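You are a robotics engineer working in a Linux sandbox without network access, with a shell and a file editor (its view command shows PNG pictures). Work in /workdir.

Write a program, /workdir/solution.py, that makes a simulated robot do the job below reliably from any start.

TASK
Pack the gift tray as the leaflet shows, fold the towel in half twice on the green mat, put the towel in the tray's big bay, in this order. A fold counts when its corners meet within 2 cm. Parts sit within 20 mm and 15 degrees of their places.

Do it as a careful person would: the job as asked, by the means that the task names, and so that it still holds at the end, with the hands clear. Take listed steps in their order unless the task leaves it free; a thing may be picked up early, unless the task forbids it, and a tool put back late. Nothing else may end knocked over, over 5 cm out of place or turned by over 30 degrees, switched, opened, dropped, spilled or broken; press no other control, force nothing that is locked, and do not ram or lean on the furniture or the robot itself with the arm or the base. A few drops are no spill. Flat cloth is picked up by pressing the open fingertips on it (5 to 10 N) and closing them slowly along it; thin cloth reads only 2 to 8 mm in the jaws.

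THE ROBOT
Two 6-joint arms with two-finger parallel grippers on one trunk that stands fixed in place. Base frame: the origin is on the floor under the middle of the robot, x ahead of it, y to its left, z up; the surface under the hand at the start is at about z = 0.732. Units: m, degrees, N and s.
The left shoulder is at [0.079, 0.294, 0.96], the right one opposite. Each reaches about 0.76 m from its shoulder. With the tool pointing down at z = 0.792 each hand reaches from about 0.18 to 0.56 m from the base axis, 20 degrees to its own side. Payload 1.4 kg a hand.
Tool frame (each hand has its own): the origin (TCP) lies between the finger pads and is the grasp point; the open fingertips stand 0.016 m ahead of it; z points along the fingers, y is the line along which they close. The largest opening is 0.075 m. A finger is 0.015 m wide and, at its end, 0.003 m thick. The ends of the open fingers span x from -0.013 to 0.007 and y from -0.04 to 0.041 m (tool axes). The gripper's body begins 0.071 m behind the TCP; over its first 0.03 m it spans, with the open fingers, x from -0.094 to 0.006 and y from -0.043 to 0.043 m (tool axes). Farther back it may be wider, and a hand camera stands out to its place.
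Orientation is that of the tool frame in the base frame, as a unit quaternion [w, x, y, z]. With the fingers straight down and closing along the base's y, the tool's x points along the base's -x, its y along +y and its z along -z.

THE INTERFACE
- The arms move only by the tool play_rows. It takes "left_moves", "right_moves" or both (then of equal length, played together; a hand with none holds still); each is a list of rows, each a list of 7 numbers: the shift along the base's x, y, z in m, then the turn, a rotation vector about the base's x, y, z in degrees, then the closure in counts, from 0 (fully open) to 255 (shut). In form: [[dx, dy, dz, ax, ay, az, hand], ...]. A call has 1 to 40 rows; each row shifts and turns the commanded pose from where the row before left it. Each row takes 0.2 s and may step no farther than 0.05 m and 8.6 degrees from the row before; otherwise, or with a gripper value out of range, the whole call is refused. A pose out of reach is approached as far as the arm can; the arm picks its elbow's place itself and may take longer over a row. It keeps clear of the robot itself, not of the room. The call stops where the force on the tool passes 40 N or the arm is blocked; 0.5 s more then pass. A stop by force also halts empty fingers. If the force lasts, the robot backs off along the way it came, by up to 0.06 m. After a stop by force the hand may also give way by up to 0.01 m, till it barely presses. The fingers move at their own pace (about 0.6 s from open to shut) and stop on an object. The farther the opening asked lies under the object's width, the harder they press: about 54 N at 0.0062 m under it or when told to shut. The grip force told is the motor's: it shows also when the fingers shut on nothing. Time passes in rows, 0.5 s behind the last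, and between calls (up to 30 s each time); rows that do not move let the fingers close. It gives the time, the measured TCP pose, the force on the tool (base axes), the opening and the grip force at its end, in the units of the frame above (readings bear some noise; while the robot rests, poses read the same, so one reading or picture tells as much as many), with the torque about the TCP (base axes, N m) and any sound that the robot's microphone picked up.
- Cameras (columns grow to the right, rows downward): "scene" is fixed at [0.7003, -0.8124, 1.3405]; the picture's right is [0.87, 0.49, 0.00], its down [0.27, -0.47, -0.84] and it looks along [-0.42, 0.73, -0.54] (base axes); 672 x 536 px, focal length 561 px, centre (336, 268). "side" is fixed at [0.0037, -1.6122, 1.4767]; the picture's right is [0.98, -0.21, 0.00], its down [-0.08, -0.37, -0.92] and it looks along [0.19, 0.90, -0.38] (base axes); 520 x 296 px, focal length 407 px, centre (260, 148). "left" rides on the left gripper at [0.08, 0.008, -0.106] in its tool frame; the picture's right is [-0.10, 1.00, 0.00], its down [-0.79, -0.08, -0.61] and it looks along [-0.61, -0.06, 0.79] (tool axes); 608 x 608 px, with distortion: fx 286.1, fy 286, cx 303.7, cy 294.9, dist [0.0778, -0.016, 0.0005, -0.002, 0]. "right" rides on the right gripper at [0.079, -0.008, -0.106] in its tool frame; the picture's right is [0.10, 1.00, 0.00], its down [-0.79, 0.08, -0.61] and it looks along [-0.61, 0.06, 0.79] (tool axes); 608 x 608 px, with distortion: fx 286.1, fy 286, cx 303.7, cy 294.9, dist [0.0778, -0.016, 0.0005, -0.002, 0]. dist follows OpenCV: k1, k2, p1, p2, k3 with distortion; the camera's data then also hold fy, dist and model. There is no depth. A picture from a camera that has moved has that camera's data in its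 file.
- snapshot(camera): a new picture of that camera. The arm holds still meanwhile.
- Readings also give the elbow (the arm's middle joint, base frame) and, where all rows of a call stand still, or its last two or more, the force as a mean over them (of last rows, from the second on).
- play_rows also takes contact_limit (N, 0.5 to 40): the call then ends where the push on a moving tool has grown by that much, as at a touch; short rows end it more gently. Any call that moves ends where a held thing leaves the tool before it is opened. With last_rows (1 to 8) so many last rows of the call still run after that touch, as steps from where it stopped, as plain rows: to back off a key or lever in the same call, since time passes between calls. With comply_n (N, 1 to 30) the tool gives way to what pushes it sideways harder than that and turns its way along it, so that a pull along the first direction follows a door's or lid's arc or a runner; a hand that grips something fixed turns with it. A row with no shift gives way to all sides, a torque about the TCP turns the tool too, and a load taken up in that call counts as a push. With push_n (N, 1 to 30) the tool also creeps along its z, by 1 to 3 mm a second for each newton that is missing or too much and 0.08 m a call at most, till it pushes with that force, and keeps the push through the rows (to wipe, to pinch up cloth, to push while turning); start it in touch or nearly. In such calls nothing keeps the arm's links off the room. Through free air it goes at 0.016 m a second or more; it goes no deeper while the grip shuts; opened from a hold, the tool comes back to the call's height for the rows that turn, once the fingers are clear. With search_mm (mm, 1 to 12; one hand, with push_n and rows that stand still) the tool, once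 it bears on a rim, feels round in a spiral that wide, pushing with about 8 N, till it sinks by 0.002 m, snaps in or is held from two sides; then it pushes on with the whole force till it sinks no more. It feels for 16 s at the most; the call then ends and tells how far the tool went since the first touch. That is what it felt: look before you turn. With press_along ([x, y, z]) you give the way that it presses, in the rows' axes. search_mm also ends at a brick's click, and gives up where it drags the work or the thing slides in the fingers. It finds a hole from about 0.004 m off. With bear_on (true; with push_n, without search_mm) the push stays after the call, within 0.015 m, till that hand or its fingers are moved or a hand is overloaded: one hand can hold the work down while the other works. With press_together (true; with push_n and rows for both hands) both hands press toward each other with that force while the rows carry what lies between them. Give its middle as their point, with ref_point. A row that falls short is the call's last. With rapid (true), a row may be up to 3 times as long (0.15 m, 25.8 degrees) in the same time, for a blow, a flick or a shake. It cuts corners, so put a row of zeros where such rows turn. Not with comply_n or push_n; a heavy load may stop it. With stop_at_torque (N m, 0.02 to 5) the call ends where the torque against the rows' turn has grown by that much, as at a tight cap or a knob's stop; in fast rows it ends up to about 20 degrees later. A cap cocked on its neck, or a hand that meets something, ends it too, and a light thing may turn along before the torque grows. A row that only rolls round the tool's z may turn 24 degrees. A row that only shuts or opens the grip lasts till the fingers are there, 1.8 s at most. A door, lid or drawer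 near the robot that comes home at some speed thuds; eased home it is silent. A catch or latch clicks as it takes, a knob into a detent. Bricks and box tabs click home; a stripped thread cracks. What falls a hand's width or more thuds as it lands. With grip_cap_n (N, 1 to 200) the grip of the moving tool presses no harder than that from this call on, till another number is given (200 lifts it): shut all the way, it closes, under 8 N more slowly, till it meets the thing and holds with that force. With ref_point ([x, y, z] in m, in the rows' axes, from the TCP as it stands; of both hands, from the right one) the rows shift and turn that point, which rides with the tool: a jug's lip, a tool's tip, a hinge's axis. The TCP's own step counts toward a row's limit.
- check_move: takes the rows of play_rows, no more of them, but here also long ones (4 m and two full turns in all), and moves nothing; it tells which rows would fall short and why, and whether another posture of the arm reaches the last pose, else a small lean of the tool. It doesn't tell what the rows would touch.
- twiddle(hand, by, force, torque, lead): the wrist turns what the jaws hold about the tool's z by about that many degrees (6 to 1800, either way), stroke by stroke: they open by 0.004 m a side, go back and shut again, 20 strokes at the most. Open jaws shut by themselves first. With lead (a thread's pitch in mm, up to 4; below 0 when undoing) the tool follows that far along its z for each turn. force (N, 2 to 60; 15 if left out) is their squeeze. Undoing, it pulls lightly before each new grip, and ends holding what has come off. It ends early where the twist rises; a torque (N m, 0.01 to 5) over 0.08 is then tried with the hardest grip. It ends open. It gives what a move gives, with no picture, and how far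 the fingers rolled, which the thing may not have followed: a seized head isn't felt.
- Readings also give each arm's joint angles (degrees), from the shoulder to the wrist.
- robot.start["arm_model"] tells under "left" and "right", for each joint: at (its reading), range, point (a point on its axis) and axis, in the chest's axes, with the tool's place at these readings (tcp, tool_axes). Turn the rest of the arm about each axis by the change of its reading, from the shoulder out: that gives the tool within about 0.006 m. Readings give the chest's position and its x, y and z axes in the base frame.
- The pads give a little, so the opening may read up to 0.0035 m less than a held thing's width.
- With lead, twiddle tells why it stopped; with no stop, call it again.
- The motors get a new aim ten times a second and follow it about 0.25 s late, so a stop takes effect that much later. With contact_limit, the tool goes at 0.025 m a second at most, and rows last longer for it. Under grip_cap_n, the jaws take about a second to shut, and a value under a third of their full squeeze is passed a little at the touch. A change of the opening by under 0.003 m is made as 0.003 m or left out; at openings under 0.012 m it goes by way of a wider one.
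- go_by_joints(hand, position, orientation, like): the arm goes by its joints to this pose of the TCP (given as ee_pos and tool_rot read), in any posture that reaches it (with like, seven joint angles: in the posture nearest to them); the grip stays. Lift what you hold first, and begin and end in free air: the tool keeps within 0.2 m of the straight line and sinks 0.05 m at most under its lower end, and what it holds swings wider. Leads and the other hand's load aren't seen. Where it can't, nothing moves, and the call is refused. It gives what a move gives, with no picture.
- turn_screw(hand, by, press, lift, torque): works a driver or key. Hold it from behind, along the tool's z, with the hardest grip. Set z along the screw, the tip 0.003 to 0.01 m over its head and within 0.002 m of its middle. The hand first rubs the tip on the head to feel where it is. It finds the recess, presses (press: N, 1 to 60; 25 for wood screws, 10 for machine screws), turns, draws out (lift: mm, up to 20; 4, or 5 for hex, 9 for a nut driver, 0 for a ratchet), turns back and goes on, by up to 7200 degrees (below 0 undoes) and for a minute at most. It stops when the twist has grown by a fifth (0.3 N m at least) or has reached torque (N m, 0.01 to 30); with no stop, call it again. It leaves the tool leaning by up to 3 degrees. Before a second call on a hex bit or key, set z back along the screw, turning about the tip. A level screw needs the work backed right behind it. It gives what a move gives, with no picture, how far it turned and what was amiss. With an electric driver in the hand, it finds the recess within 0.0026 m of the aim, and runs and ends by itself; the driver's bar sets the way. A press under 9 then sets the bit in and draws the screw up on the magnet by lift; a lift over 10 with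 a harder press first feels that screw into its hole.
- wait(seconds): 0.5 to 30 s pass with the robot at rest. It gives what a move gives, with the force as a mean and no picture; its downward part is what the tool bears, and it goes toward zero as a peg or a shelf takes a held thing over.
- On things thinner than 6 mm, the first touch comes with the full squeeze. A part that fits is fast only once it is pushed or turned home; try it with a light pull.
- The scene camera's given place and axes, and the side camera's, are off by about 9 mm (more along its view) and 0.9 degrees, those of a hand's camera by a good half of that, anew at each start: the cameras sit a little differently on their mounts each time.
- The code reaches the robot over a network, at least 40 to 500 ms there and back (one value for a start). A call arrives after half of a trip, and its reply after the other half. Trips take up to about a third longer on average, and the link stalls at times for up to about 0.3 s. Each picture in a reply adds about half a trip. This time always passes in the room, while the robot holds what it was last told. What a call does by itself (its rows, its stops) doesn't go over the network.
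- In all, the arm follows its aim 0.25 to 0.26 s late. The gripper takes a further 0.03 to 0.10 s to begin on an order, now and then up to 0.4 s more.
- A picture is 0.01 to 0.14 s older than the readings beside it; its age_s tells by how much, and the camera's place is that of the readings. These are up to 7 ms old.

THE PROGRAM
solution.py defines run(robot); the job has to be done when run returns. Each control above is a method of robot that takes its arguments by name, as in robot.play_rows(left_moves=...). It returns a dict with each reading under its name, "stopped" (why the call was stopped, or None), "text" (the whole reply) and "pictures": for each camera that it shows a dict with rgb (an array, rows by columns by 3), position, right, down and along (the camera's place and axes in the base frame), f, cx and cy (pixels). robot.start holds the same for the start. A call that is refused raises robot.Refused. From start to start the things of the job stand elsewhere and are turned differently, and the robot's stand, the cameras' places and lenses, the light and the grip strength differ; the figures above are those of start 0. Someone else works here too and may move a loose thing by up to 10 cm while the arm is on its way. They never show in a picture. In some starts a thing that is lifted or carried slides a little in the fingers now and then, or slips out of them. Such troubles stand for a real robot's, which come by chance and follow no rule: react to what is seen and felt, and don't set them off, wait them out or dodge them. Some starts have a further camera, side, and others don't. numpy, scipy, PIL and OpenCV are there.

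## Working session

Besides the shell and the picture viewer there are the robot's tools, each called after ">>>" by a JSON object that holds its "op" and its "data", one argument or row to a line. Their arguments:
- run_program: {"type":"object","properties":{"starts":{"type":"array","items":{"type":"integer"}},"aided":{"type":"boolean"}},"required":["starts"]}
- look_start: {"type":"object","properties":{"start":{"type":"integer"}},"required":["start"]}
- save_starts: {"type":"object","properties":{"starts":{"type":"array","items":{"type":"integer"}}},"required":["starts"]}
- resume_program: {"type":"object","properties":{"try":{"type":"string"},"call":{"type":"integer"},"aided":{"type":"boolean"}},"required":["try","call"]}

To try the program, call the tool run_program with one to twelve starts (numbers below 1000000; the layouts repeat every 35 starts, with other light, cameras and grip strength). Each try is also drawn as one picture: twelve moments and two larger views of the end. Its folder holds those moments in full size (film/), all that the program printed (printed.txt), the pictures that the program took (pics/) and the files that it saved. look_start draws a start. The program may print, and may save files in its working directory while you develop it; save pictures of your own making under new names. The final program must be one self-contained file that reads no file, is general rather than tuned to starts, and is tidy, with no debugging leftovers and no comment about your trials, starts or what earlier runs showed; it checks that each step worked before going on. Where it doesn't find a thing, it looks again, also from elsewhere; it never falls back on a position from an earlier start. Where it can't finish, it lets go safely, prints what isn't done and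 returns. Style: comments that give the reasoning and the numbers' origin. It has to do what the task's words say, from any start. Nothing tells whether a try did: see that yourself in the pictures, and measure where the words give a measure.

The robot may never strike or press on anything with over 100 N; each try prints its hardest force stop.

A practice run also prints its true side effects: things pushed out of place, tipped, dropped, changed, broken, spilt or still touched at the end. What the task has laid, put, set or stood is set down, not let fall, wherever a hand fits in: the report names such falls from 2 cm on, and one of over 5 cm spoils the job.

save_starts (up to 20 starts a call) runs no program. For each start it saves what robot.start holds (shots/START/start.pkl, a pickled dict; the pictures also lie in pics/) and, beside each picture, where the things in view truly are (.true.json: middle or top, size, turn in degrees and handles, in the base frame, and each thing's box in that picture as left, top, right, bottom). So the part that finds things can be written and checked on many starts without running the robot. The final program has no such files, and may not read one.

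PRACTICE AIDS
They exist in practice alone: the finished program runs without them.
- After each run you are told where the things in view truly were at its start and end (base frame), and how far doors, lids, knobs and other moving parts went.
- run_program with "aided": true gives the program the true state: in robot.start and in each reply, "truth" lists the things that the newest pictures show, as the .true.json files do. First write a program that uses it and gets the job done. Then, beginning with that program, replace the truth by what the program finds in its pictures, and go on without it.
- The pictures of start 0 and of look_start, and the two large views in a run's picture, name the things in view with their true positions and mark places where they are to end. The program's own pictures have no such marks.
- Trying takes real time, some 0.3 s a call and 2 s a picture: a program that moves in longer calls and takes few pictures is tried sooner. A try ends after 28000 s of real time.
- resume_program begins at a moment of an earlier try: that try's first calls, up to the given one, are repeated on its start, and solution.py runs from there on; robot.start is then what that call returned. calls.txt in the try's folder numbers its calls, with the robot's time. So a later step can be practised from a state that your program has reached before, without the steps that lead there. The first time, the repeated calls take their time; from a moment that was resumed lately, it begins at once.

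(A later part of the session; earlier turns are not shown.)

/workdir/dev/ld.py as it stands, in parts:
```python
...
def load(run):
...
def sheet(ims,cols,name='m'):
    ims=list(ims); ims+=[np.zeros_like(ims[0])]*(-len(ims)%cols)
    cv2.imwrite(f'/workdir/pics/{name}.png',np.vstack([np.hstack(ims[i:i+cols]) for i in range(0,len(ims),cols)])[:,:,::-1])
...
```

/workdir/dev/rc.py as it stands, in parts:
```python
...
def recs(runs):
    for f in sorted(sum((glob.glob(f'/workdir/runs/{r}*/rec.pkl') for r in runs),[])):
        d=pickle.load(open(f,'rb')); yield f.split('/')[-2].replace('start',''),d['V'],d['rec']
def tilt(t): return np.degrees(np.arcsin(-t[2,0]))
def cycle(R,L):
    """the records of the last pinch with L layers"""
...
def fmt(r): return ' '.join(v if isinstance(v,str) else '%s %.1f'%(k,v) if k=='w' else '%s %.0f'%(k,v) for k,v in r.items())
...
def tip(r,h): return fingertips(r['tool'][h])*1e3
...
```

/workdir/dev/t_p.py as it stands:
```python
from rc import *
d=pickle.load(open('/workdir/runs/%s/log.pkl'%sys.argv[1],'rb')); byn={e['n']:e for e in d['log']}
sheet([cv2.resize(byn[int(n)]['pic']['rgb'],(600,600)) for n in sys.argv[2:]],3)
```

View /workdir/pics/m.png

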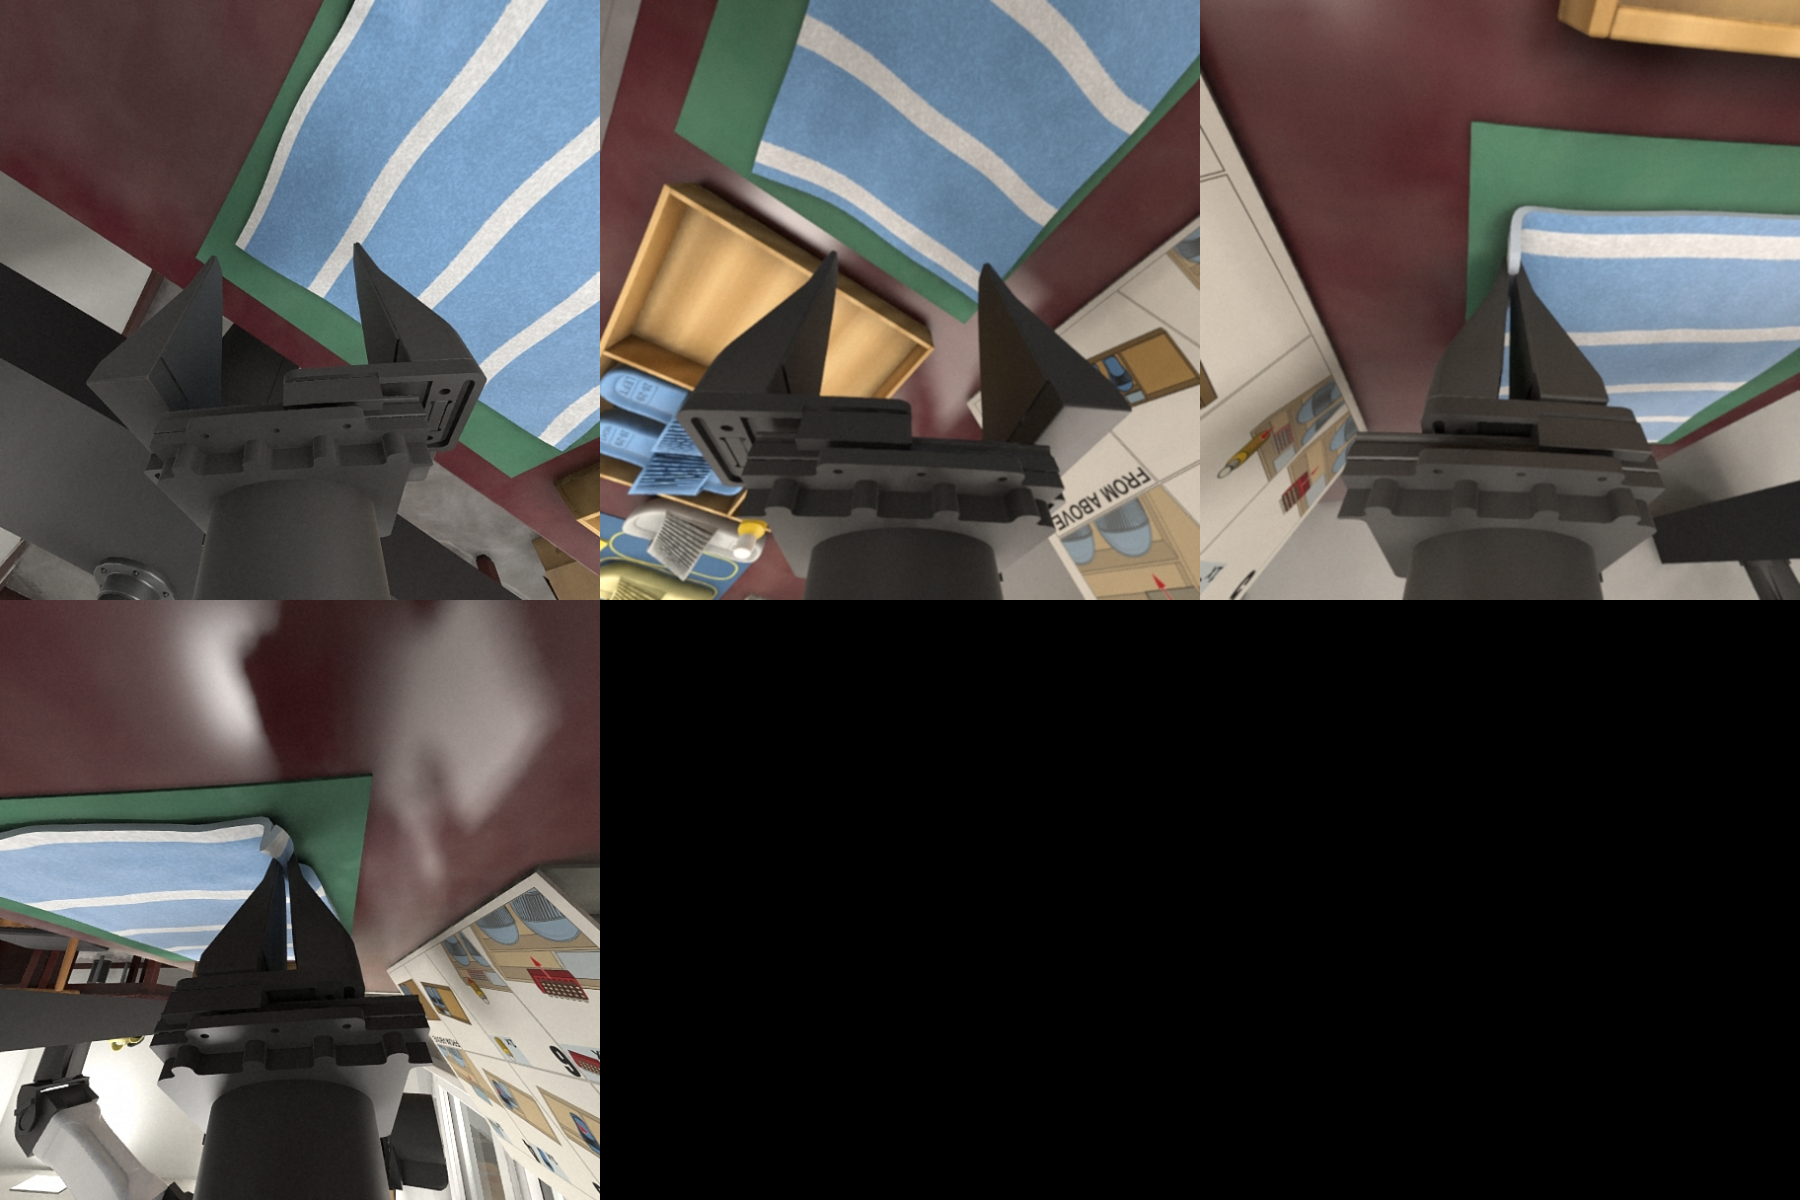

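```bash
cd /workdir/dev; ls ../runs | cut -c1-3 | uniq | tr '\n' ' '; cat > t_b.py <<'E'
from rc import *
import re
runs=sys.argv[1:]
rows=[]
for n,V,R in recs(runs):
    c=cycle(R,1)
    if not c: continue
    drawn=[r for r in R if r['kind']=='drawn' and r['layers']==1]
    ini,pin,lan,fin=(c[k]['truth']*1e3 for k in('measured','pinched','landed','after'))
    for b,t,h in zip((0,3),(1,2),('right','left')):
        ok=c['pinched']['ok'][h]
        if not isinstance(ok,tuple): continue
        far=ok[1][0]*1e3
        if drawn: far=max(far,tip(drawn[-1],h)[0])
        inj=262-(far-c['landed']['seen'][(-1,1 if h=='left' else -1)][0]*1e3)
        A=tip(c['landed'],h); flap=A[0]-fin[t,0]
        rows.append((n,h[0],c['tries'],c['pinched']['w'][h]*1e3,c['pinched']['G'][h],c['landed']['w'][h]*1e3,c['landed']['G'][h],tilt(c['pressed']['tool'][h]),inj,flap,flap-7-np.clip(inj-10,0,22),fin[t,1]-fin[b,1],str(V)))
for name,sel in (('doubled',lambda r:r[3]>2.75 and r[4]>30),('single',lambda r:not(r[3]>2.75 and r[4]>30))):
    S=[r for r in rows if sel(r)]
    e=np.array([r[10] for r in S]); print(name,len(S),e.mean().round(1),e.std().round(1),e.min().round(),e.max().round())
    for r in S:
        if name=='doubled' or abs(r[10])>7: print('  %s %s tries%d w%.1f G%d w%.1f G%d tilt%d inj%.0f flap%.0f err%.0f resy%.0f %s'%r)
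E
python3 t_b.py 03 04 | cut -c1-150
```

```text
003 004 005 006 007 008 009 010 011 012 013 014 015 016 017 018 019 020 021 022 023 024 025 026 027 028 029 030 031 032 034 035 036 037 038 039 040 041 042 043 doubled 14 6.3 10.6 -13.0 32.0
  036_70 l tries1 w3.1 G54 w3.0 G53 tilt8 inj22 flap28 err9 resy-13 {'d': 2.5}
  036_86 l tries1 w3.0 G59 w2.9 G58 tilt7 inj23 flap20 err0 resy-10 {'d': 2.5}
  036_89 r tries1 w3.4 G59 w3.2 G60 tilt44 inj14 flap13 err2 resy0 {'d': 2.5}
  037_105 l tries2 w3.6 G54 w3.6 G54 tilt7 inj24 flap8 err-13 resy-6 {'d': 0.9}
  037_107 r tries1 w2.9 G54 w2.5 G54 tilt27 inj16 flap5 err-8 resy-1 {'d': 1.4}
  038_105 l tries1 w2.8 G53 w2.6 G54 tilt7 inj22 flap19 err0 resy-9 {}
  038_116 l tries1 w3.0 G50 w3.0 G50 tilt7 inj3 flap39 err32 resy-13 {}
  039_147 l tries1 w3.5 G51 w3.4 G52 tilt24 inj20 flap26 err9 resy-10 {}
  039_158 l tries1 w3.2 G50 w3.1 G49 tilt40 inj17 flap33 err19 resy-15 {}
  040_175 l tries1 w3.2 G53 w2.9 G54 tilt7 inj23 flap27 err7 resy-13 {}
  040_178 l tries1 w3.6 G51 w3.2 G51 tilt8 inj25 flap32 err10 resy-19 {}
  041_0 l tries1 w2.8 G54 w2.8 G53 tilt7 inj24 flap32 err11 resy-15 {}
  041_52 l tries1 w2.8 G56 w2.8 G57 tilt7 inj23 flap25 err5 resy-14 {}
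  043_34 l tries3 w3.6 G55 w3.6 G56 tilt7 inj27 flap29 err5 resy-14 {}
single 130 -2.3 6.5 -16.0 26.0
  036_104 r tries2 w2.7 G56 w2.7 G55 tilt-12 inj19 flap5 err-11 resy-5 {'d': 2.5}
  036_81 l tries1 w2.5 G49 w2.2 G49 tilt8 inj6 flap19 err12 resy-10 {'d': 2.5}
  036_91 r tries1 w2.4 G50 w2.4 G49 tilt44 inj17 flap5 err-9 resy-6 {'d': 0.9}
  036_93 r tries1 w2.2 G57 w2.2 G56 tilt45 inj14 flap1 err-10 resy-5 {'d': 2.5}
  037_105 r tries2 w2.4 G54 w2.4 G53 tilt7 inj19 flap9 err-7 resy-3 {'d': 0.9}
  037_110 r tries1 w2.3 G49 w2.3 G49 tilt36 inj13 flap1 err-9 resy-3 {'d': 1.4}
  037_110 l tries1 w2.3 G50 w2.3 G50 tilt20 inj10 flap21 err14 resy-8 {'d': 1.4}
  037_116 l tries1 w2.4 G50 w2.4 G50 tilt7 inj7 flap17 err10 resy-8 {'d': 0.9}
  037_124 r tries1 w2.4 G53 w2.4 G53 tilt44 inj12 flap0 err-9 resy0 {'d': 0.9}
  038_108 r tries1 w2.7 G51 w2.7 G51 tilt11 inj14 flap1 err-9 resy-6 {}
  038_117 r tries1 w2.3 G52 w2.3 G52 tilt31 inj14 flap3 err-7 resy-7 {}
  039_140 r tries2 w3.8 G6 w4.0 G6 tilt7 inj23 flap11 err-9 resy-5 {}
  039_143 r tries2 w2.5 G50 w2.5 G50 tilt7 inj19 flap2 err-15 resy-4 {}
  039_145 r tries1 w2.3 G49 w2.3 G50 tilt36 inj13 flap2 err-8 resy-2 {}
  039_161 r tries1 w2.3 G50 w2.3 G49 tilt44 inj16 flap2 err-11 resy-3 {}
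  039_161 l tries1 w2.6 G49 w2.6 G50 tilt40 inj18 flap25 err9 resy-7 {}
  040_176 r tries1 w3.5 G6 w3.5 G6 tilt8 inj11 flap-1 err-9 resy-6 {}
  040_177 r tries1 w2.7 G51 w2.3 G49 tilt24 inj15 flap3 err-9 resy-5 {}
  040_178 r tries1 w2.4 G51 w2.4 G50 tilt12 inj11 flap-3 err-12 resy-11 {}
  040_180 r tries1 w2.5 G50 w2.3 G50 tilt36 inj15 flap3 err-10 resy-7 {}
  040_194 r tries1 w2.5 G59 w2.2 G59 tilt44 inj15 flap3 err-9 resy0 {}
  040_209 r tries1 w3.0 G5 w3.0 G5 tilt-12 inj14 flap-0 err-11 resy-5 {}
  041_11 r tries1 w2.5 G49 w2.5 G49 tilt8 inj13 flap-2 err-11 resy-9 {}
  041_11 l tries1 w2.5 G50 w2.5 G50 tilt8 inj11 flap34 err26 resy-16 {}
  041_18 l tries1 w2.5 G49 w2.5 G50 tilt32 inj10 flap15 err8 resy-14 {}
  041_21 r tries1 w3.1 G7 w3.1 G7 tilt44 inj15 flap3 err-9 resy-8 {}
  041_21 l tries1 w4.4 G6 w4.4 G6 tilt44 inj17 flap22 err8 resy-17 {}
  041_29 r tries1 w2.3 G52 w2.1 G53 tilt36 inj11 flap0 err-8 resy-9 {}
  041_52 r tries1 w2.5 G57 w2.5 G56 tilt7 inj15 flap4 err-7 resy-5 {}
  042_0 r tries1 w2.5 G54 w2.5 G54 tilt7 inj14 flap-1 err-12 resy-9 {}
  042_0 l tries1 w2.5 G47 w2.5 G47 tilt8 inj7 flap15 err8 resy-13 {}
  042_1 r tries2 w2.6 G54 w2.6 G53 tilt8 inj20 flap7 err-10 resy-7 {}
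  042_11 r tries2 w2.5 G49 w2.5 G50 tilt8 inj22 flap11 err-8 resy-3 {}
  042_11 l tries2 w4.7 G9 w4.7 G9 tilt8 inj26 flap6 err-16 resy-6 {}
  042_3 r tries1 w2.2 G50 w2.2 G51 tilt12 inj14 flap2 err-8 resy-10 {}
  043_11 r tries1 w2.5 G49 w2.5 G50 tilt8 inj14 flap3 err-7 resy-8 {}
  043_11 l tries1 w3.4 G5 w3.4 G5 tilt8 inj12 flap1 err-8 resy-12 {}
  043_33 r tries1 w2.3 G58 w2.3 G58 tilt15 inj15 flap3 err-9 resy-8 {}
  043_5 r tries1 w2.4 G49 w2.3 G49 tilt36 inj13 flap1 err-9 resy-5 {}
  043_7 r tries1 w3.4 G7 w3.4 G7 tilt32 inj14 flap3 err-8 resy-9 {}
```

```bash
cd /workdir/dev; cat >> t_b.py <<'E'
print('RETRIES')
for r in rows:
    if r[2]>1: print('  %s %s tries%d w%.1f G%d w%.1f G%d tilt%d inj%.0f flap%.0f err%.0f resy%.0f %s'%r)
for h in 'rl':
    S=[r for r in rows if r[1]==h and r[2]==1 and not(r[3]>2.75 and r[4]>30)]; A=np.array([(r[8],r[9],r[10],r[11]) for r in S]); print(h,len(S),A.mean(0).round(1),A.std(0).round(1),np.polyfit(A[:,0],A[:,1],1).round(2))
E
python3 t_b.py 03 04 | sed -n '/RETRIES/,$p' | cut -c1-150; cd ../runs; for f in $(grep -l "PINCH FAILED 1" 03[6-9]*/out.txt 04*/out.txt); do echo $f $(grep -E "^#.* 8  l .* r \[|^#.* 9  l .* r \[|PINCH.* 1 " $f | grep -B3 "PINCH" | grep -v "^--" | awk '/PINCH/{printf "| "; next}{for(i=1;i<=NF;i++) if($i=="w") printf "%s/%s ", $(i+1),$(i+2); printf ";"}' | awk -F'|' '{for(i=1;i<NF;i++){n=split($i,a,";"); printf "%s| ", a[1]}}'); done
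```

```text
RETRIES
  036_104 r tries2 w2.7 G56 w2.7 G55 tilt-12 inj19 flap5 err-11 resy-5 {'d': 2.5}
  036_104 l tries2 w2.5 G55 w2.5 G55 tilt8 inj11 flap2 err-6 resy-8 {'d': 2.5}
  037_105 r tries2 w2.4 G54 w2.4 G53 tilt7 inj19 flap9 err-7 resy-3 {'d': 0.9}
  037_105 l tries2 w3.6 G54 w3.6 G54 tilt7 inj24 flap8 err-13 resy-6 {'d': 0.9}
  039_140 r tries2 w3.8 G6 w4.0 G6 tilt7 inj23 flap11 err-9 resy-5 {}
  039_140 l tries2 w2.2 G54 w2.2 G53 tilt16 inj11 flap1 err-7 resy-8 {}
  039_142 r tries2 w2.5 G53 w2.5 G54 tilt24 inj18 flap9 err-5 resy-4 {}
  039_142 l tries2 w2.3 G54 w2.3 G53 tilt12 inj10 flap10 err3 resy-10 {}
  039_143 r tries2 w2.5 G50 w2.5 G50 tilt7 inj19 flap2 err-15 resy-4 {}
  039_143 l tries2 w2.7 G50 w2.5 G51 tilt8 inj13 flap9 err-1 resy-6 {}
  040_187 r tries2 w2.5 G52 w2.2 G52 tilt32 inj16 flap7 err-6 resy-8 {}
  040_187 l tries2 w2.5 G51 w2.5 G52 tilt8 inj10 flap11 err4 resy-13 {}
  042_1 r tries2 w2.6 G54 w2.6 G53 tilt8 inj20 flap7 err-10 resy-7 {}
  042_1 l tries2 w2.6 G53 w2.2 G53 tilt12 inj12 flap15 err6 resy-13 {}
  042_11 r tries2 w2.5 G49 w2.5 G50 tilt8 inj22 flap11 err-8 resy-3 {}
  042_11 l tries2 w4.7 G9 w4.7 G9 tilt8 inj26 flap6 err-16 resy-6 {}
  043_34 r tries3 w2.6 G56 w2.6 G56 tilt-11 inj26 flap16 err-7 resy-3 {}
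  043_34 l tries3 w3.6 G55 w3.6 G56 tilt7 inj27 flap29 err5 resy-14 {}
  043_6 r tries2 w2.3 G57 w2.3 G56 tilt8 inj17 flap8 err-6 resy-7 {}
  043_6 l tries2 w2.7 G51 w2.3 G50 tilt8 inj11 flap8 err-1 resy-18 {}
r 60 [12.7  3.5 -6.4 -5.1] [2.1 2.9 2.8 2.9] [ 0.48 -2.62]
l 52 [ 10.3  11.9   3.5 -10.3] [3.5 5.4 5.1 3.1] [0.48 6.98]
036_start104/out.txt 0.0/7.1 0.0055/1.2 | 0.0053/0.3 0.0053/2.1 |
037_start105/out.txt 0.01/0.7 0.0124/0.1 | 0.0068/1.7 0.006/1.1 |
039_start140/out.txt 0.012/0.1 0.0096/0.1 | 0.0024/53.9 0.005/13.1 |
039_start142/out.txt 0.0/34.3 0.0027/54.0 | 0.0023/54.2 0.0025/54.1 |
040_start187/out.txt 0.0/40.1 0.0025/51.8 | 0.0053/0.8 0.006/0.2 |
042_start1/out.txt 0.0022/53.8 0.0011/54.2 | 0.0026/54.2 0.0056/8.4 |
042_start11/out.txt 0.0155/0.0 0.0146/0.1 | 0.005/11.9 0.005/9.2 |
043_start34/out.txt 0.006/6.1 0.0056/7.3 | 0.004/55.5 0.0028/56.6 | 0.0058/7.7 0.0056/8.3 |
043_start4/out.txt 0.0036/50.1 0.0029/50.7 | 0.0036/50.5 0.0029/50.0 |
043_start6/out.txt 0.0/34.9 0.0023/57.1 | 0.0027/52.4 0.0027/57.2 |
```

```bash
cd /workdir/dev; cat > t_b2.py <<'E'
from rc import *
ims=[]
for n,V,R in [x for a in sys.argv[2:] for x in recs([a.replace('_','_start')+'/../'+a.replace('_','_start')]) ]:
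    c=cycle(R,1); d=pickle.load(open('/workdir/runs/%s/log.pkl'%n.replace('_','_start'),'rb'))
    es=[e for e in d['log'] if e['cam']=='left' and c['pinched']['n']-3<e['n']<=c['landed']['n']]
    fin=c['after']['truth']*1e3; flap=tip(c['landed'],'left')[0]-fin[2,0]
    print(n,[e['n'] for e in es],'flap %.0f'%flap,'c2-tip at pinched',(c['pinched']['truth'][2]*1e3-tip(c['pinched'],'left')).round(),'landed',(c['landed']['truth'][2]*1e3-tip(c['landed'],'left')).round(),'c3',[(c[k]['truth'][3,0]*1e3).round() for k in('measured','pinched','landed','after')])
    last=[e for e in es if e['n']<c['landed']['n']-2][-1]
    for e in ([es[0],last,es[-1]]):
        im=cv2.resize(e['pic']['rgb'][130:400,170:440],(300,300)).copy(); cv2.putText(im,'%s f%.0f'%(n,flap),(3,18),0,.6,(255,255,0),2); ims.append(im)
    del d
sheet(ims,6)
E
python3 t_b2.py x 038_116 041_11 039_158 040_178 041_0 043_34 037_110 040_175 043_6 043_33 042_11 037_105
```

```text
038_116 [54, 57, 62] flap 39 c2-tip at pinched [ 2. 21. 12.] landed [16. 18.  5.] c3 [np.float64(-143.0), np.float64(-125.0), np.float64(-125.0), np.float64(-124.0)]
041_11 [305, 308, 313] flap 34 c2-tip at pinched [ 4. 26. -1.] landed [14. 21.  3.] c3 [np.float64(-143.0), np.float64(-132.0), np.float64(-132.0), np.float64(-133.0)]
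039_158 [59, 62, 67] flap 33 c2-tip at pinched [ 2. 23.  5.] landed [-10.  18.  16.] c3 [np.float64(-143.0), np.float64(-129.0), np.float64(-129.0), np.float64(-130.0)]
040_178 [53, 56, 61] flap 32 c2-tip at pinched [-4. 17. 15.] landed [ 3. 18. 13.] c3 [np.float64(-143.0), np.float64(-128.0), np.float64(-129.0), np.float64(-127.0)]
041_0 [356, 359, 364] flap 32 c2-tip at pinched [-0. 23. 13.] landed [-3. 19. 14.] c3 [np.float64(-143.0), np.float64(-121.0), np.float64(-125.0), np.float64(-125.0)]
043_34 [372, 375, 378, 383] flap 29 c2-tip at pinched [-8. 26.  9.] landed [-16.  22.  10.] c3 [np.float64(-117.0), np.float64(-108.0), np.float64(-96.0), np.float64(-95.0)]
037_110 [65, 68, 73] flap 21 c2-tip at pinched [ 2. 25.  7.] landed [ 1. 16. 18.] c3 [np.float64(-143.0), np.float64(-136.0), np.float64(-136.0), np.float64(-136.0)]
040_175 [58, 61, 66] flap 27 c2-tip at pinched [-2. 23. 13.] landed [-2. 22. 11.] c3 [np.float64(-143.0), np.float64(-121.0), np.float64(-122.0), np.float64(-118.0)]
043_6 [344, 347, 352] flap 8 c2-tip at pinched [-1. 28. -1.] landed [-2. 28. -4.] c3 [np.float64(-123.0), np.float64(-116.0), np.float64(-116.0), np.float64(-116.0)]
043_33 [421, 424, 427, 432] flap 4 c2-tip at pinched [ 5. 31. -1.] landed [-3. 28. -2.] c3 [np.float64(-143.0), np.float64(-135.0), np.float64(-111.0), np.float64(-111.0)]
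042_11 [325, 328, 331, 336] flap 6 c2-tip at pinched [ 6. 29.  7.] landed [-1. 32. 10.] c3 [np.float64(-117.0), np.float64(-117.0), np.float64(-93.0), np.float64(-93.0)]
037_105 [88, 91, 96] flap 8 c2-tip at pinched [ 5. 29. 11.] landed [-2. 30. 11.] c3 [np.float64(-119.0), np.float64(-120.0), np.float64(-119.0), np.float64(-111.0)]
```

View /workdir/pics/m.png

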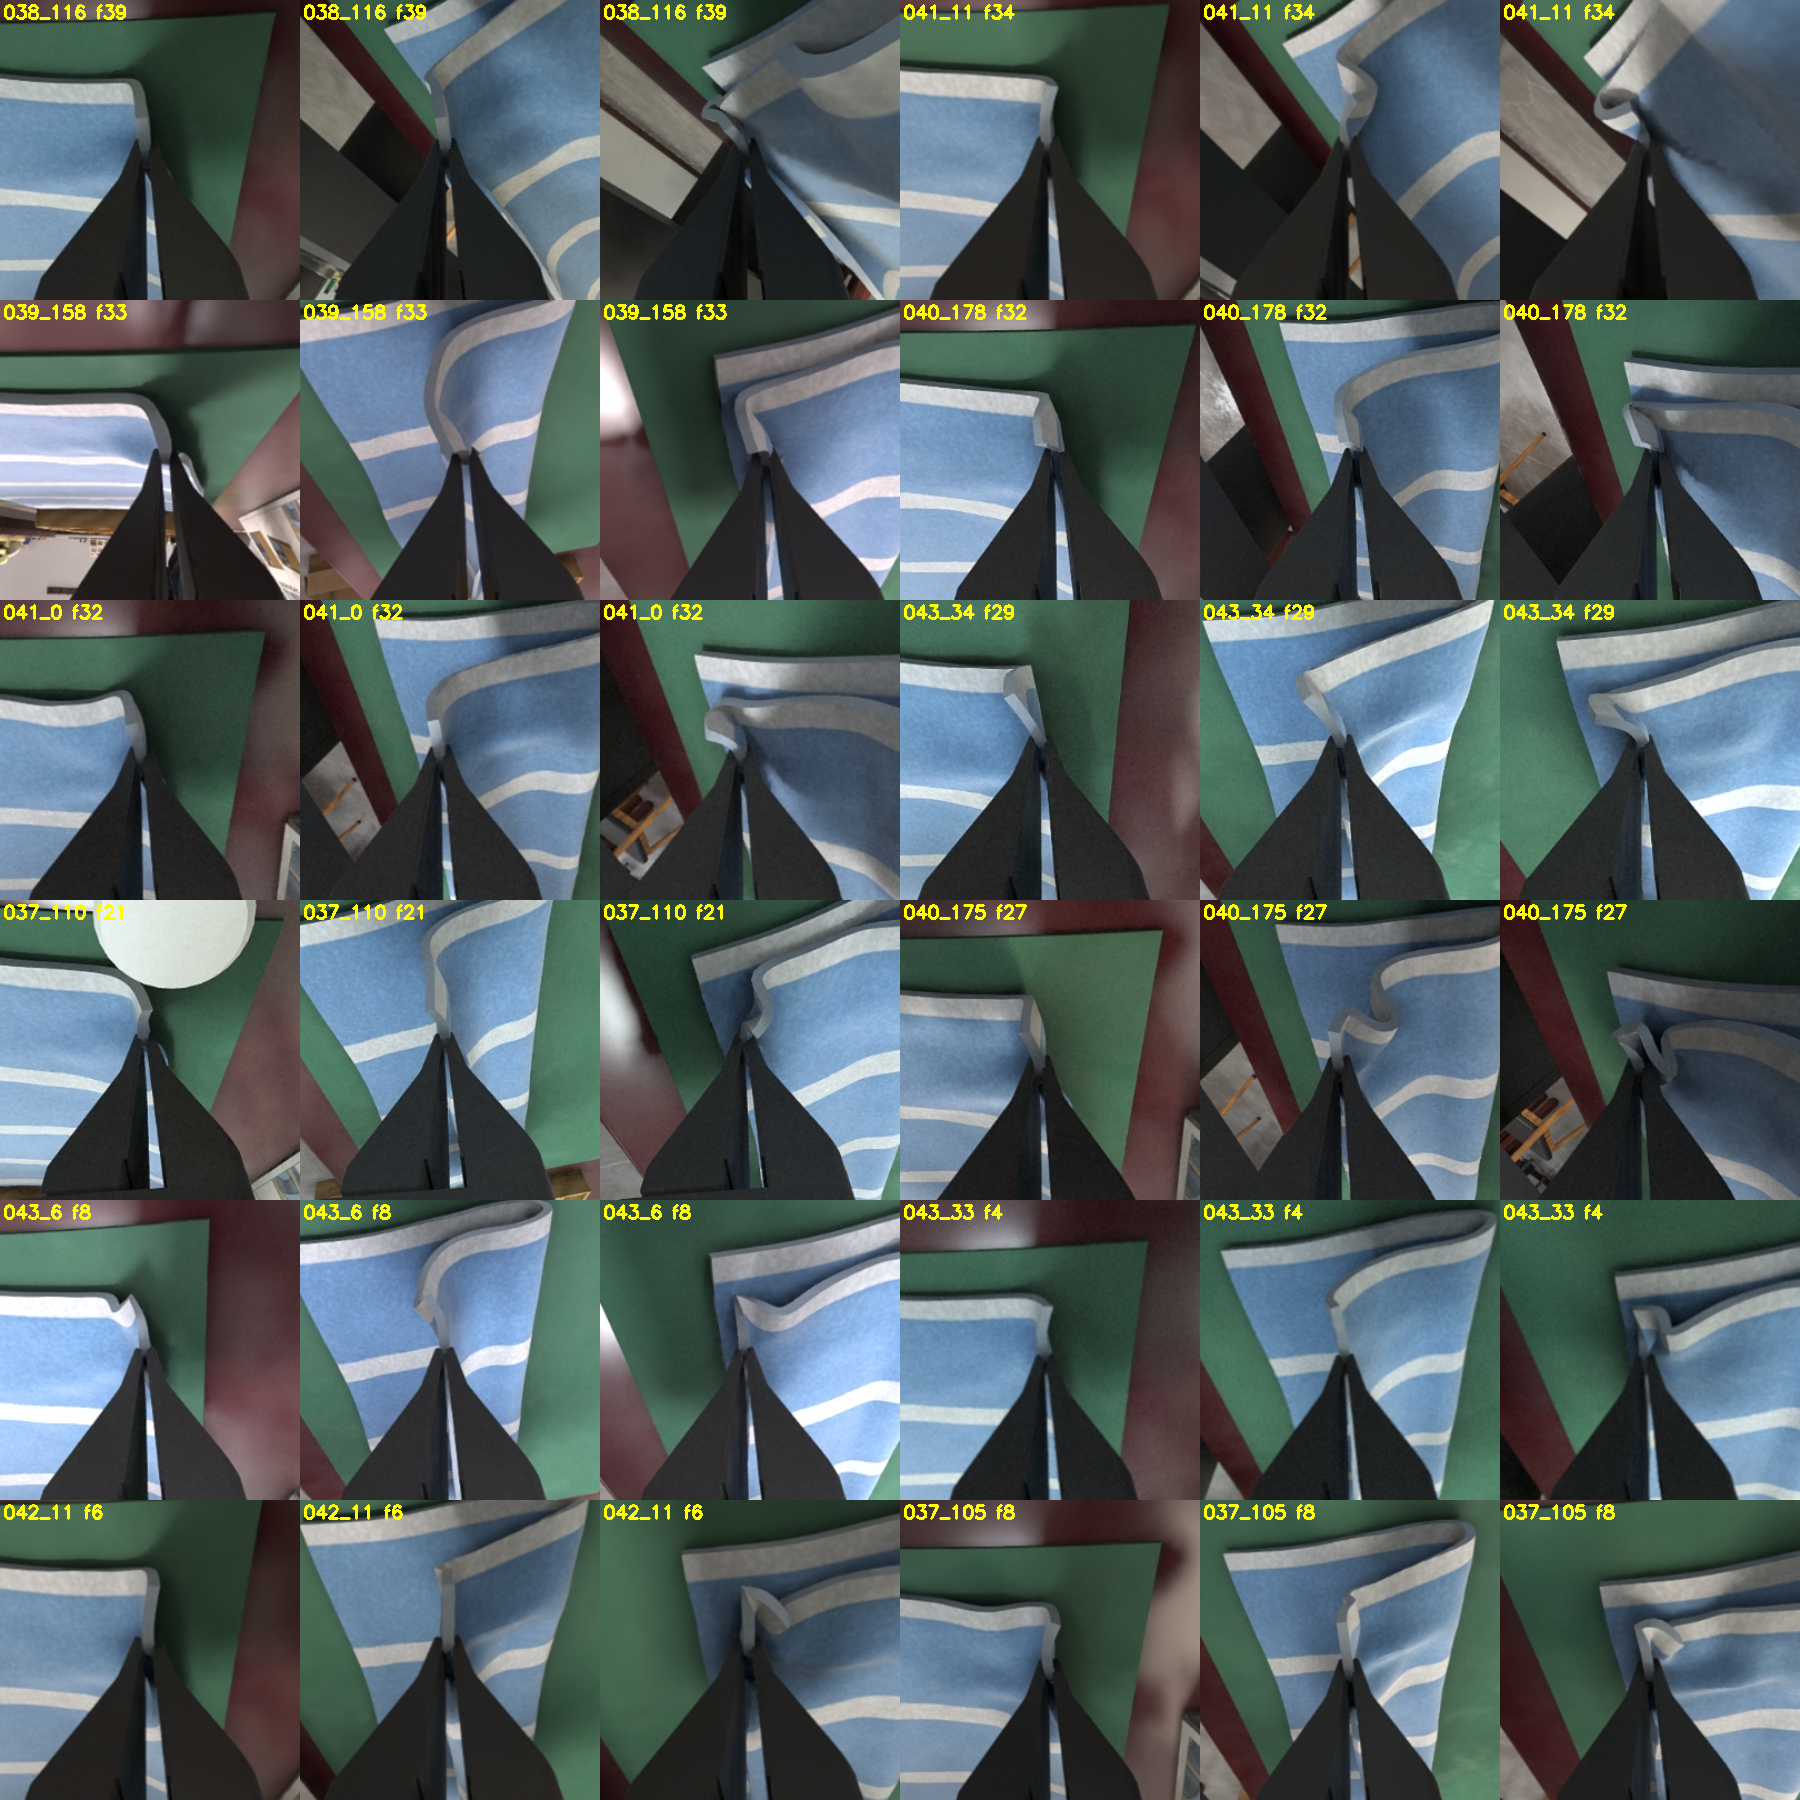

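```bash
cd /workdir/dev; cat > t_b3.py <<'E'
from rc import *
rows=[]
for n,V,R in recs(sys.argv[1:]):
    c=cycle(R,1)
    if not c: continue
    drawn=[r for r in R if r['kind']=='drawn' and r['layers']==1]
    if c['landed']['mat'][0,3]<.37 and not drawn: continue
    ini,pin,lan,fin=(c[k]['truth']*1e3 for k in('measured','pinched','landed','after'))
    for b,t,h in zip((0,3),(1,2),('right','left')):
        ok=c['pinched']['ok'][h]
        if not isinstance(ok,tuple): continue
        far=ok[1][0]*1e3
        if drawn: far=max(far,tip(drawn[-1],h)[0])
        seen=c['landed']['seen'][(-1,1 if h=='left' else -1)][0]*1e3
        inj=262-(far-seen); A=tip(c['landed'],h); flap=A[0]-fin[t,0]; tl=c['landed']['tool'][h]
        need=flap+(fin[b,0]-seen)   # the flap to reckon with for res = 0
        rows.append(dict(n=n,h=h[0],tries=c['tries'],w=c['pinched']['w'][h]*1e3,G=c['pinched']['G'][h],tilt=tilt(c['pressed']['tool'][h]),ltilt=tilt(tl),lean=np.degrees(np.arcsin(-tl[0,2])),inj=inj,need=need,drawn=float(bool(drawn)),resy=fin[t,1]-fin[b,1],V=str(V)))
for h in 'lr':
    S=[r for r in rows if r['h']==h]
    for r in S: r['dbl']=float(r['w']>2.75 and r['G']>30); r['re']=float(r['tries']>1); r['cur']=r['need']-7-np.clip(r['inj']-10,0,22)+(8 if h=='r' else 0)
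    y=np.array([r['need'] for r in S]); cur=np.array([r['cur'] for r in S]); print(h,len(S),'current',cur.mean().round(1),cur.std().round(1),np.sort(cur).round()[[0,1,2,-3,-2,-1]])
    for keys in (['inj'],['inj','dbl'],['inj','dbl','re'],['inj','dbl','re','tilt'],['inj','dbl','re','tilt','drawn'],['inj','dbl','re','tilt','drawn','lean']):
        A=np.array([[1]+[r[k] for k in keys] for r in S]); co=np.linalg.lstsq(A,y,rcond=None)[0]; e=y-A@co; print('  ',keys,co.round(2),e.std().round(1),np.sort(e).round()[[0,1,-2,-1]])
    if h=='l':
        for r in sorted(S,key=lambda r:r['inj']):
            if r['dbl'] or r['re'] or abs(r['cur'])>7: print('    ',fmt(r))
E
python3 t_b3.py 03 04 | cut -c1-170
```

```text
l 55 current 4.6 4.5 [-13.  -2.  -2.  11.  15.  19.]
   ['inj'] [5.15 0.76] 4.6 [-16.  -8.  10.  15.]
   ['inj', 'dbl'] [ 8.77  0.38 11.05] 3.9 [-9. -7. 10. 10.]
   ['inj', 'dbl', 're'] [ 8.51  0.42 10.79 -1.75] 3.9 [-8. -7. 10. 10.]
   ['inj', 'dbl', 're', 'tilt'] [ 7.05  0.29 12.41  0.28  0.12] 3.6 [-8. -7.  8. 10.]
   ['inj', 'dbl', 're', 'tilt', 'drawn'] [ 7.08  0.44 10.9  -0.09  0.07 -3.96] 3.4 [-7. -7.  8.  9.]
   ['inj', 'dbl', 're', 'tilt', 'drawn', 'lean'] [ 7.38  0.44 10.94 -0.06  0.07 -4.19  0.02] 3.4 [-7. -7.  8.  9.]
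     038_117 l tries 1 w 2.3 G 52 tilt 8 ltilt 8 lean -11 inj 4 need 17 drawn 0 resy -12 {} dbl 0 re 0 cur 10
     039_142 l tries 2 w 2.3 G 54 tilt 12 ltilt 8 lean -16 inj 10 need 12 drawn 0 resy -10 {} dbl 0 re 1 cur 5
     037_110 l tries 1 w 2.3 G 50 tilt 20 ltilt 8 lean -16 inj 10 need 22 drawn 0 resy -8 {'d': 1.4} dbl 0 re 0 cur 15
     041_18 l tries 1 w 2.5 G 50 tilt 32 ltilt 9 lean -15 inj 10 need 16 drawn 0 resy -14 {} dbl 0 re 0 cur 9
     040_187 l tries 2 w 2.5 G 52 tilt 8 ltilt 8 lean -15 inj 10 need 13 drawn 0 resy -13 {} dbl 0 re 1 cur 6
     043_6 l tries 2 w 2.7 G 52 tilt 8 ltilt 9 lean -15 inj 11 need 10 drawn 0 resy -18 {} dbl 0 re 1 cur 1
     042_1 l tries 2 w 2.6 G 54 tilt 12 ltilt 8 lean -16 inj 12 need 16 drawn 0 resy -13 {} dbl 0 re 1 cur 7
     039_158 l tries 1 w 3.2 G 50 tilt 40 ltilt 9 lean -16 inj 17 need 33 drawn 0 resy -15 {} dbl 1 re 0 cur 19
     041_21 l tries 1 w 4.4 G 6 tilt 44 ltilt 8 lean -13 inj 17 need 25 drawn 0 resy -17 {} dbl 0 re 0 cur 11
     039_161 l tries 1 w 2.6 G 50 tilt 40 ltilt 8 lean -13 inj 18 need 25 drawn 0 resy -7 {} dbl 0 re 0 cur 10
     039_147 l tries 1 w 3.5 G 52 tilt 24 ltilt 9 lean -16 inj 20 need 28 drawn 0 resy -10 {} dbl 1 re 0 cur 11
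     036_86 l tries 1 w 3.0 G 59 tilt 8 ltilt 8 lean -15 inj 23 need 21 drawn 0 resy -10 {'d': 2.5} dbl 1 re 0 cur 2
     041_52 l tries 1 w 2.8 G 57 tilt 8 ltilt 8 lean -16 inj 23 need 27 drawn 0 resy -14 {} dbl 1 re 0 cur 7
     042_11 l tries 2 w 4.7 G 9 tilt 8 ltilt 8 lean -5 inj 26 need 9 drawn 1 resy -6 {} dbl 0 re 1 cur -13
     043_34 l tries 3 w 3.6 G 56 tilt 8 ltilt 8 lean -6 inj 27 need 31 drawn 1 resy -14 {} dbl 1 re 1 cur 7
r 55 current 1.8 2.2 [-3. -2. -2.  6.  7.  7.]
   ['inj'] [-4.46  0.66] 2.1 [-3. -3.  4.  5.]
   ['inj', 'dbl'] [-4.42  0.66  1.5 ] 2.0 [-3. -3.  4.  4.]
   ['inj', 'dbl', 're'] [-1.9   0.45  2.1   3.01] 1.9 [-4. -3.  5.  5.]
   ['inj', 'dbl', 're', 'tilt'] [-1.44  0.46  2.26  2.55 -0.02] 1.9 [-4. -3.  5.  5.]
   ['inj', 'dbl', 're', 'tilt', 'drawn'] [-1.31  0.43  2.33  2.8  -0.01  0.7 ] 1.9 [-4. -3.  5.  5.]
   ['inj', 'dbl', 're', 'tilt', 'drawn', 'lean'] [-3.05  0.44  2.42  2.77  0.    1.18 -0.09] 1.9 [-4. -3.  5.  5.]
```

```bash
cd /workdir/dev; sed -i "s/need=flap+(fin\[b,0\]-seen) /track=A[0]-fingertips(c['left']['planned'][h])[0]*1e3; need=flap+(fin[b,0]-seen)-track /; s/inj=inj,need=need/inj=inj,track=track,need=need/" t_b3.py; python3 t_b3.py 03 04 | cut -c1-170
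```

```text
l 55 current 1.7 4.3 [-13.  -4.  -4.   9.  10.  16.]
   ['inj'] [0.9  0.88] 4.2 [-14.  -7.   8.  14.]
   ['inj', 'dbl'] [ 4.55  0.49 11.15] 3.4 [-8. -7.  7. 11.]
   ['inj', 'dbl', 're'] [ 4.59  0.48 11.19  0.28] 3.4 [-8. -7.  7. 11.]
   ['inj', 'dbl', 're', 'tilt'] [ 3.92  0.43 11.94  1.21  0.05] 3.4 [-8. -7.  7. 10.]
   ['inj', 'dbl', 're', 'tilt', 'drawn'] [ 3.94  0.53 10.85  0.95  0.02 -2.84] 3.3 [-7. -6.  7. 10.]
   ['inj', 'dbl', 're', 'tilt', 'drawn', 'lean'] [ 5.08  0.53 11.01  1.06  0.02 -3.73  0.07] 3.3 [-7. -6.  7. 10.]
     039_142 l tries 2 w 2.3 G 54 tilt 12 ltilt 8 lean -16 inj 10 track 1 need 11 drawn 0 resy -10 {} dbl 0 re 1 cur 4
     037_110 l tries 1 w 2.3 G 50 tilt 20 ltilt 8 lean -16 inj 10 track 6 need 17 drawn 0 resy -8 {'d': 1.4} dbl 0 re 0 cur 10
     040_187 l tries 2 w 2.5 G 52 tilt 8 ltilt 8 lean -15 inj 10 track 1 need 12 drawn 0 resy -13 {} dbl 0 re 1 cur 5
     043_6 l tries 2 w 2.7 G 52 tilt 8 ltilt 9 lean -15 inj 11 track 1 need 9 drawn 0 resy -18 {} dbl 0 re 1 cur 0
     042_1 l tries 2 w 2.6 G 54 tilt 12 ltilt 8 lean -16 inj 12 track 1 need 15 drawn 0 resy -13 {} dbl 0 re 1 cur 6
     039_158 l tries 1 w 3.2 G 50 tilt 40 ltilt 9 lean -16 inj 17 track 3 need 29 drawn 0 resy -15 {} dbl 1 re 0 cur 16
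     041_21 l tries 1 w 4.4 G 6 tilt 44 ltilt 8 lean -13 inj 17 track 2 need 23 drawn 0 resy -17 {} dbl 0 re 0 cur 9
     039_147 l tries 1 w 3.5 G 52 tilt 24 ltilt 9 lean -16 inj 20 track 3 need 25 drawn 0 resy -10 {} dbl 1 re 0 cur 8
     036_86 l tries 1 w 3.0 G 59 tilt 8 ltilt 8 lean -15 inj 23 track 1 need 21 drawn 0 resy -10 {'d': 2.5} dbl 1 re 0 cur 1
     041_52 l tries 1 w 2.8 G 57 tilt 8 ltilt 8 lean -16 inj 23 track 0 need 26 drawn 0 resy -14 {} dbl 1 re 0 cur 7
     042_11 l tries 2 w 4.7 G 9 tilt 8 ltilt 8 lean -5 inj 26 track -0 need 10 drawn 1 resy -6 {} dbl 0 re 1 cur -13
     043_34 l tries 3 w 3.6 G 56 tilt 8 ltilt 8 lean -6 inj 27 track 1 need 30 drawn 1 resy -14 {} dbl 1 re 1 cur 6
r 55 current -0.2 2.4 [-5. -5. -4.  4.  4.  5.]
   ['inj'] [-6.5   0.66] 2.3 [-5. -4.  4.  5.]
   ['inj', 'dbl'] [-6.5   0.66 -0.13] 2.3 [-5. -4.  4.  5.]
   ['inj', 'dbl', 're'] [-3.52  0.42  0.58  3.56] 2.1 [-5. -4.  4.  5.]
   ['inj', 'dbl', 're', 'tilt'] [-3.04  0.43  0.74  3.08 -0.02] 2.1 [-5. -4.  4.  5.]
   ['inj', 'dbl', 're', 'tilt', 'drawn'] [-2.83  0.37  0.85  3.5  -0.01  1.17] 2.1 [-4. -4.  4.  5.]
   ['inj', 'dbl', 're', 'tilt', 'drawn', 'lean'] [-7.66  0.42  1.11  3.42  0.03  2.5  -0.25] 2.0 [-5. -4.  4.  5.]
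```

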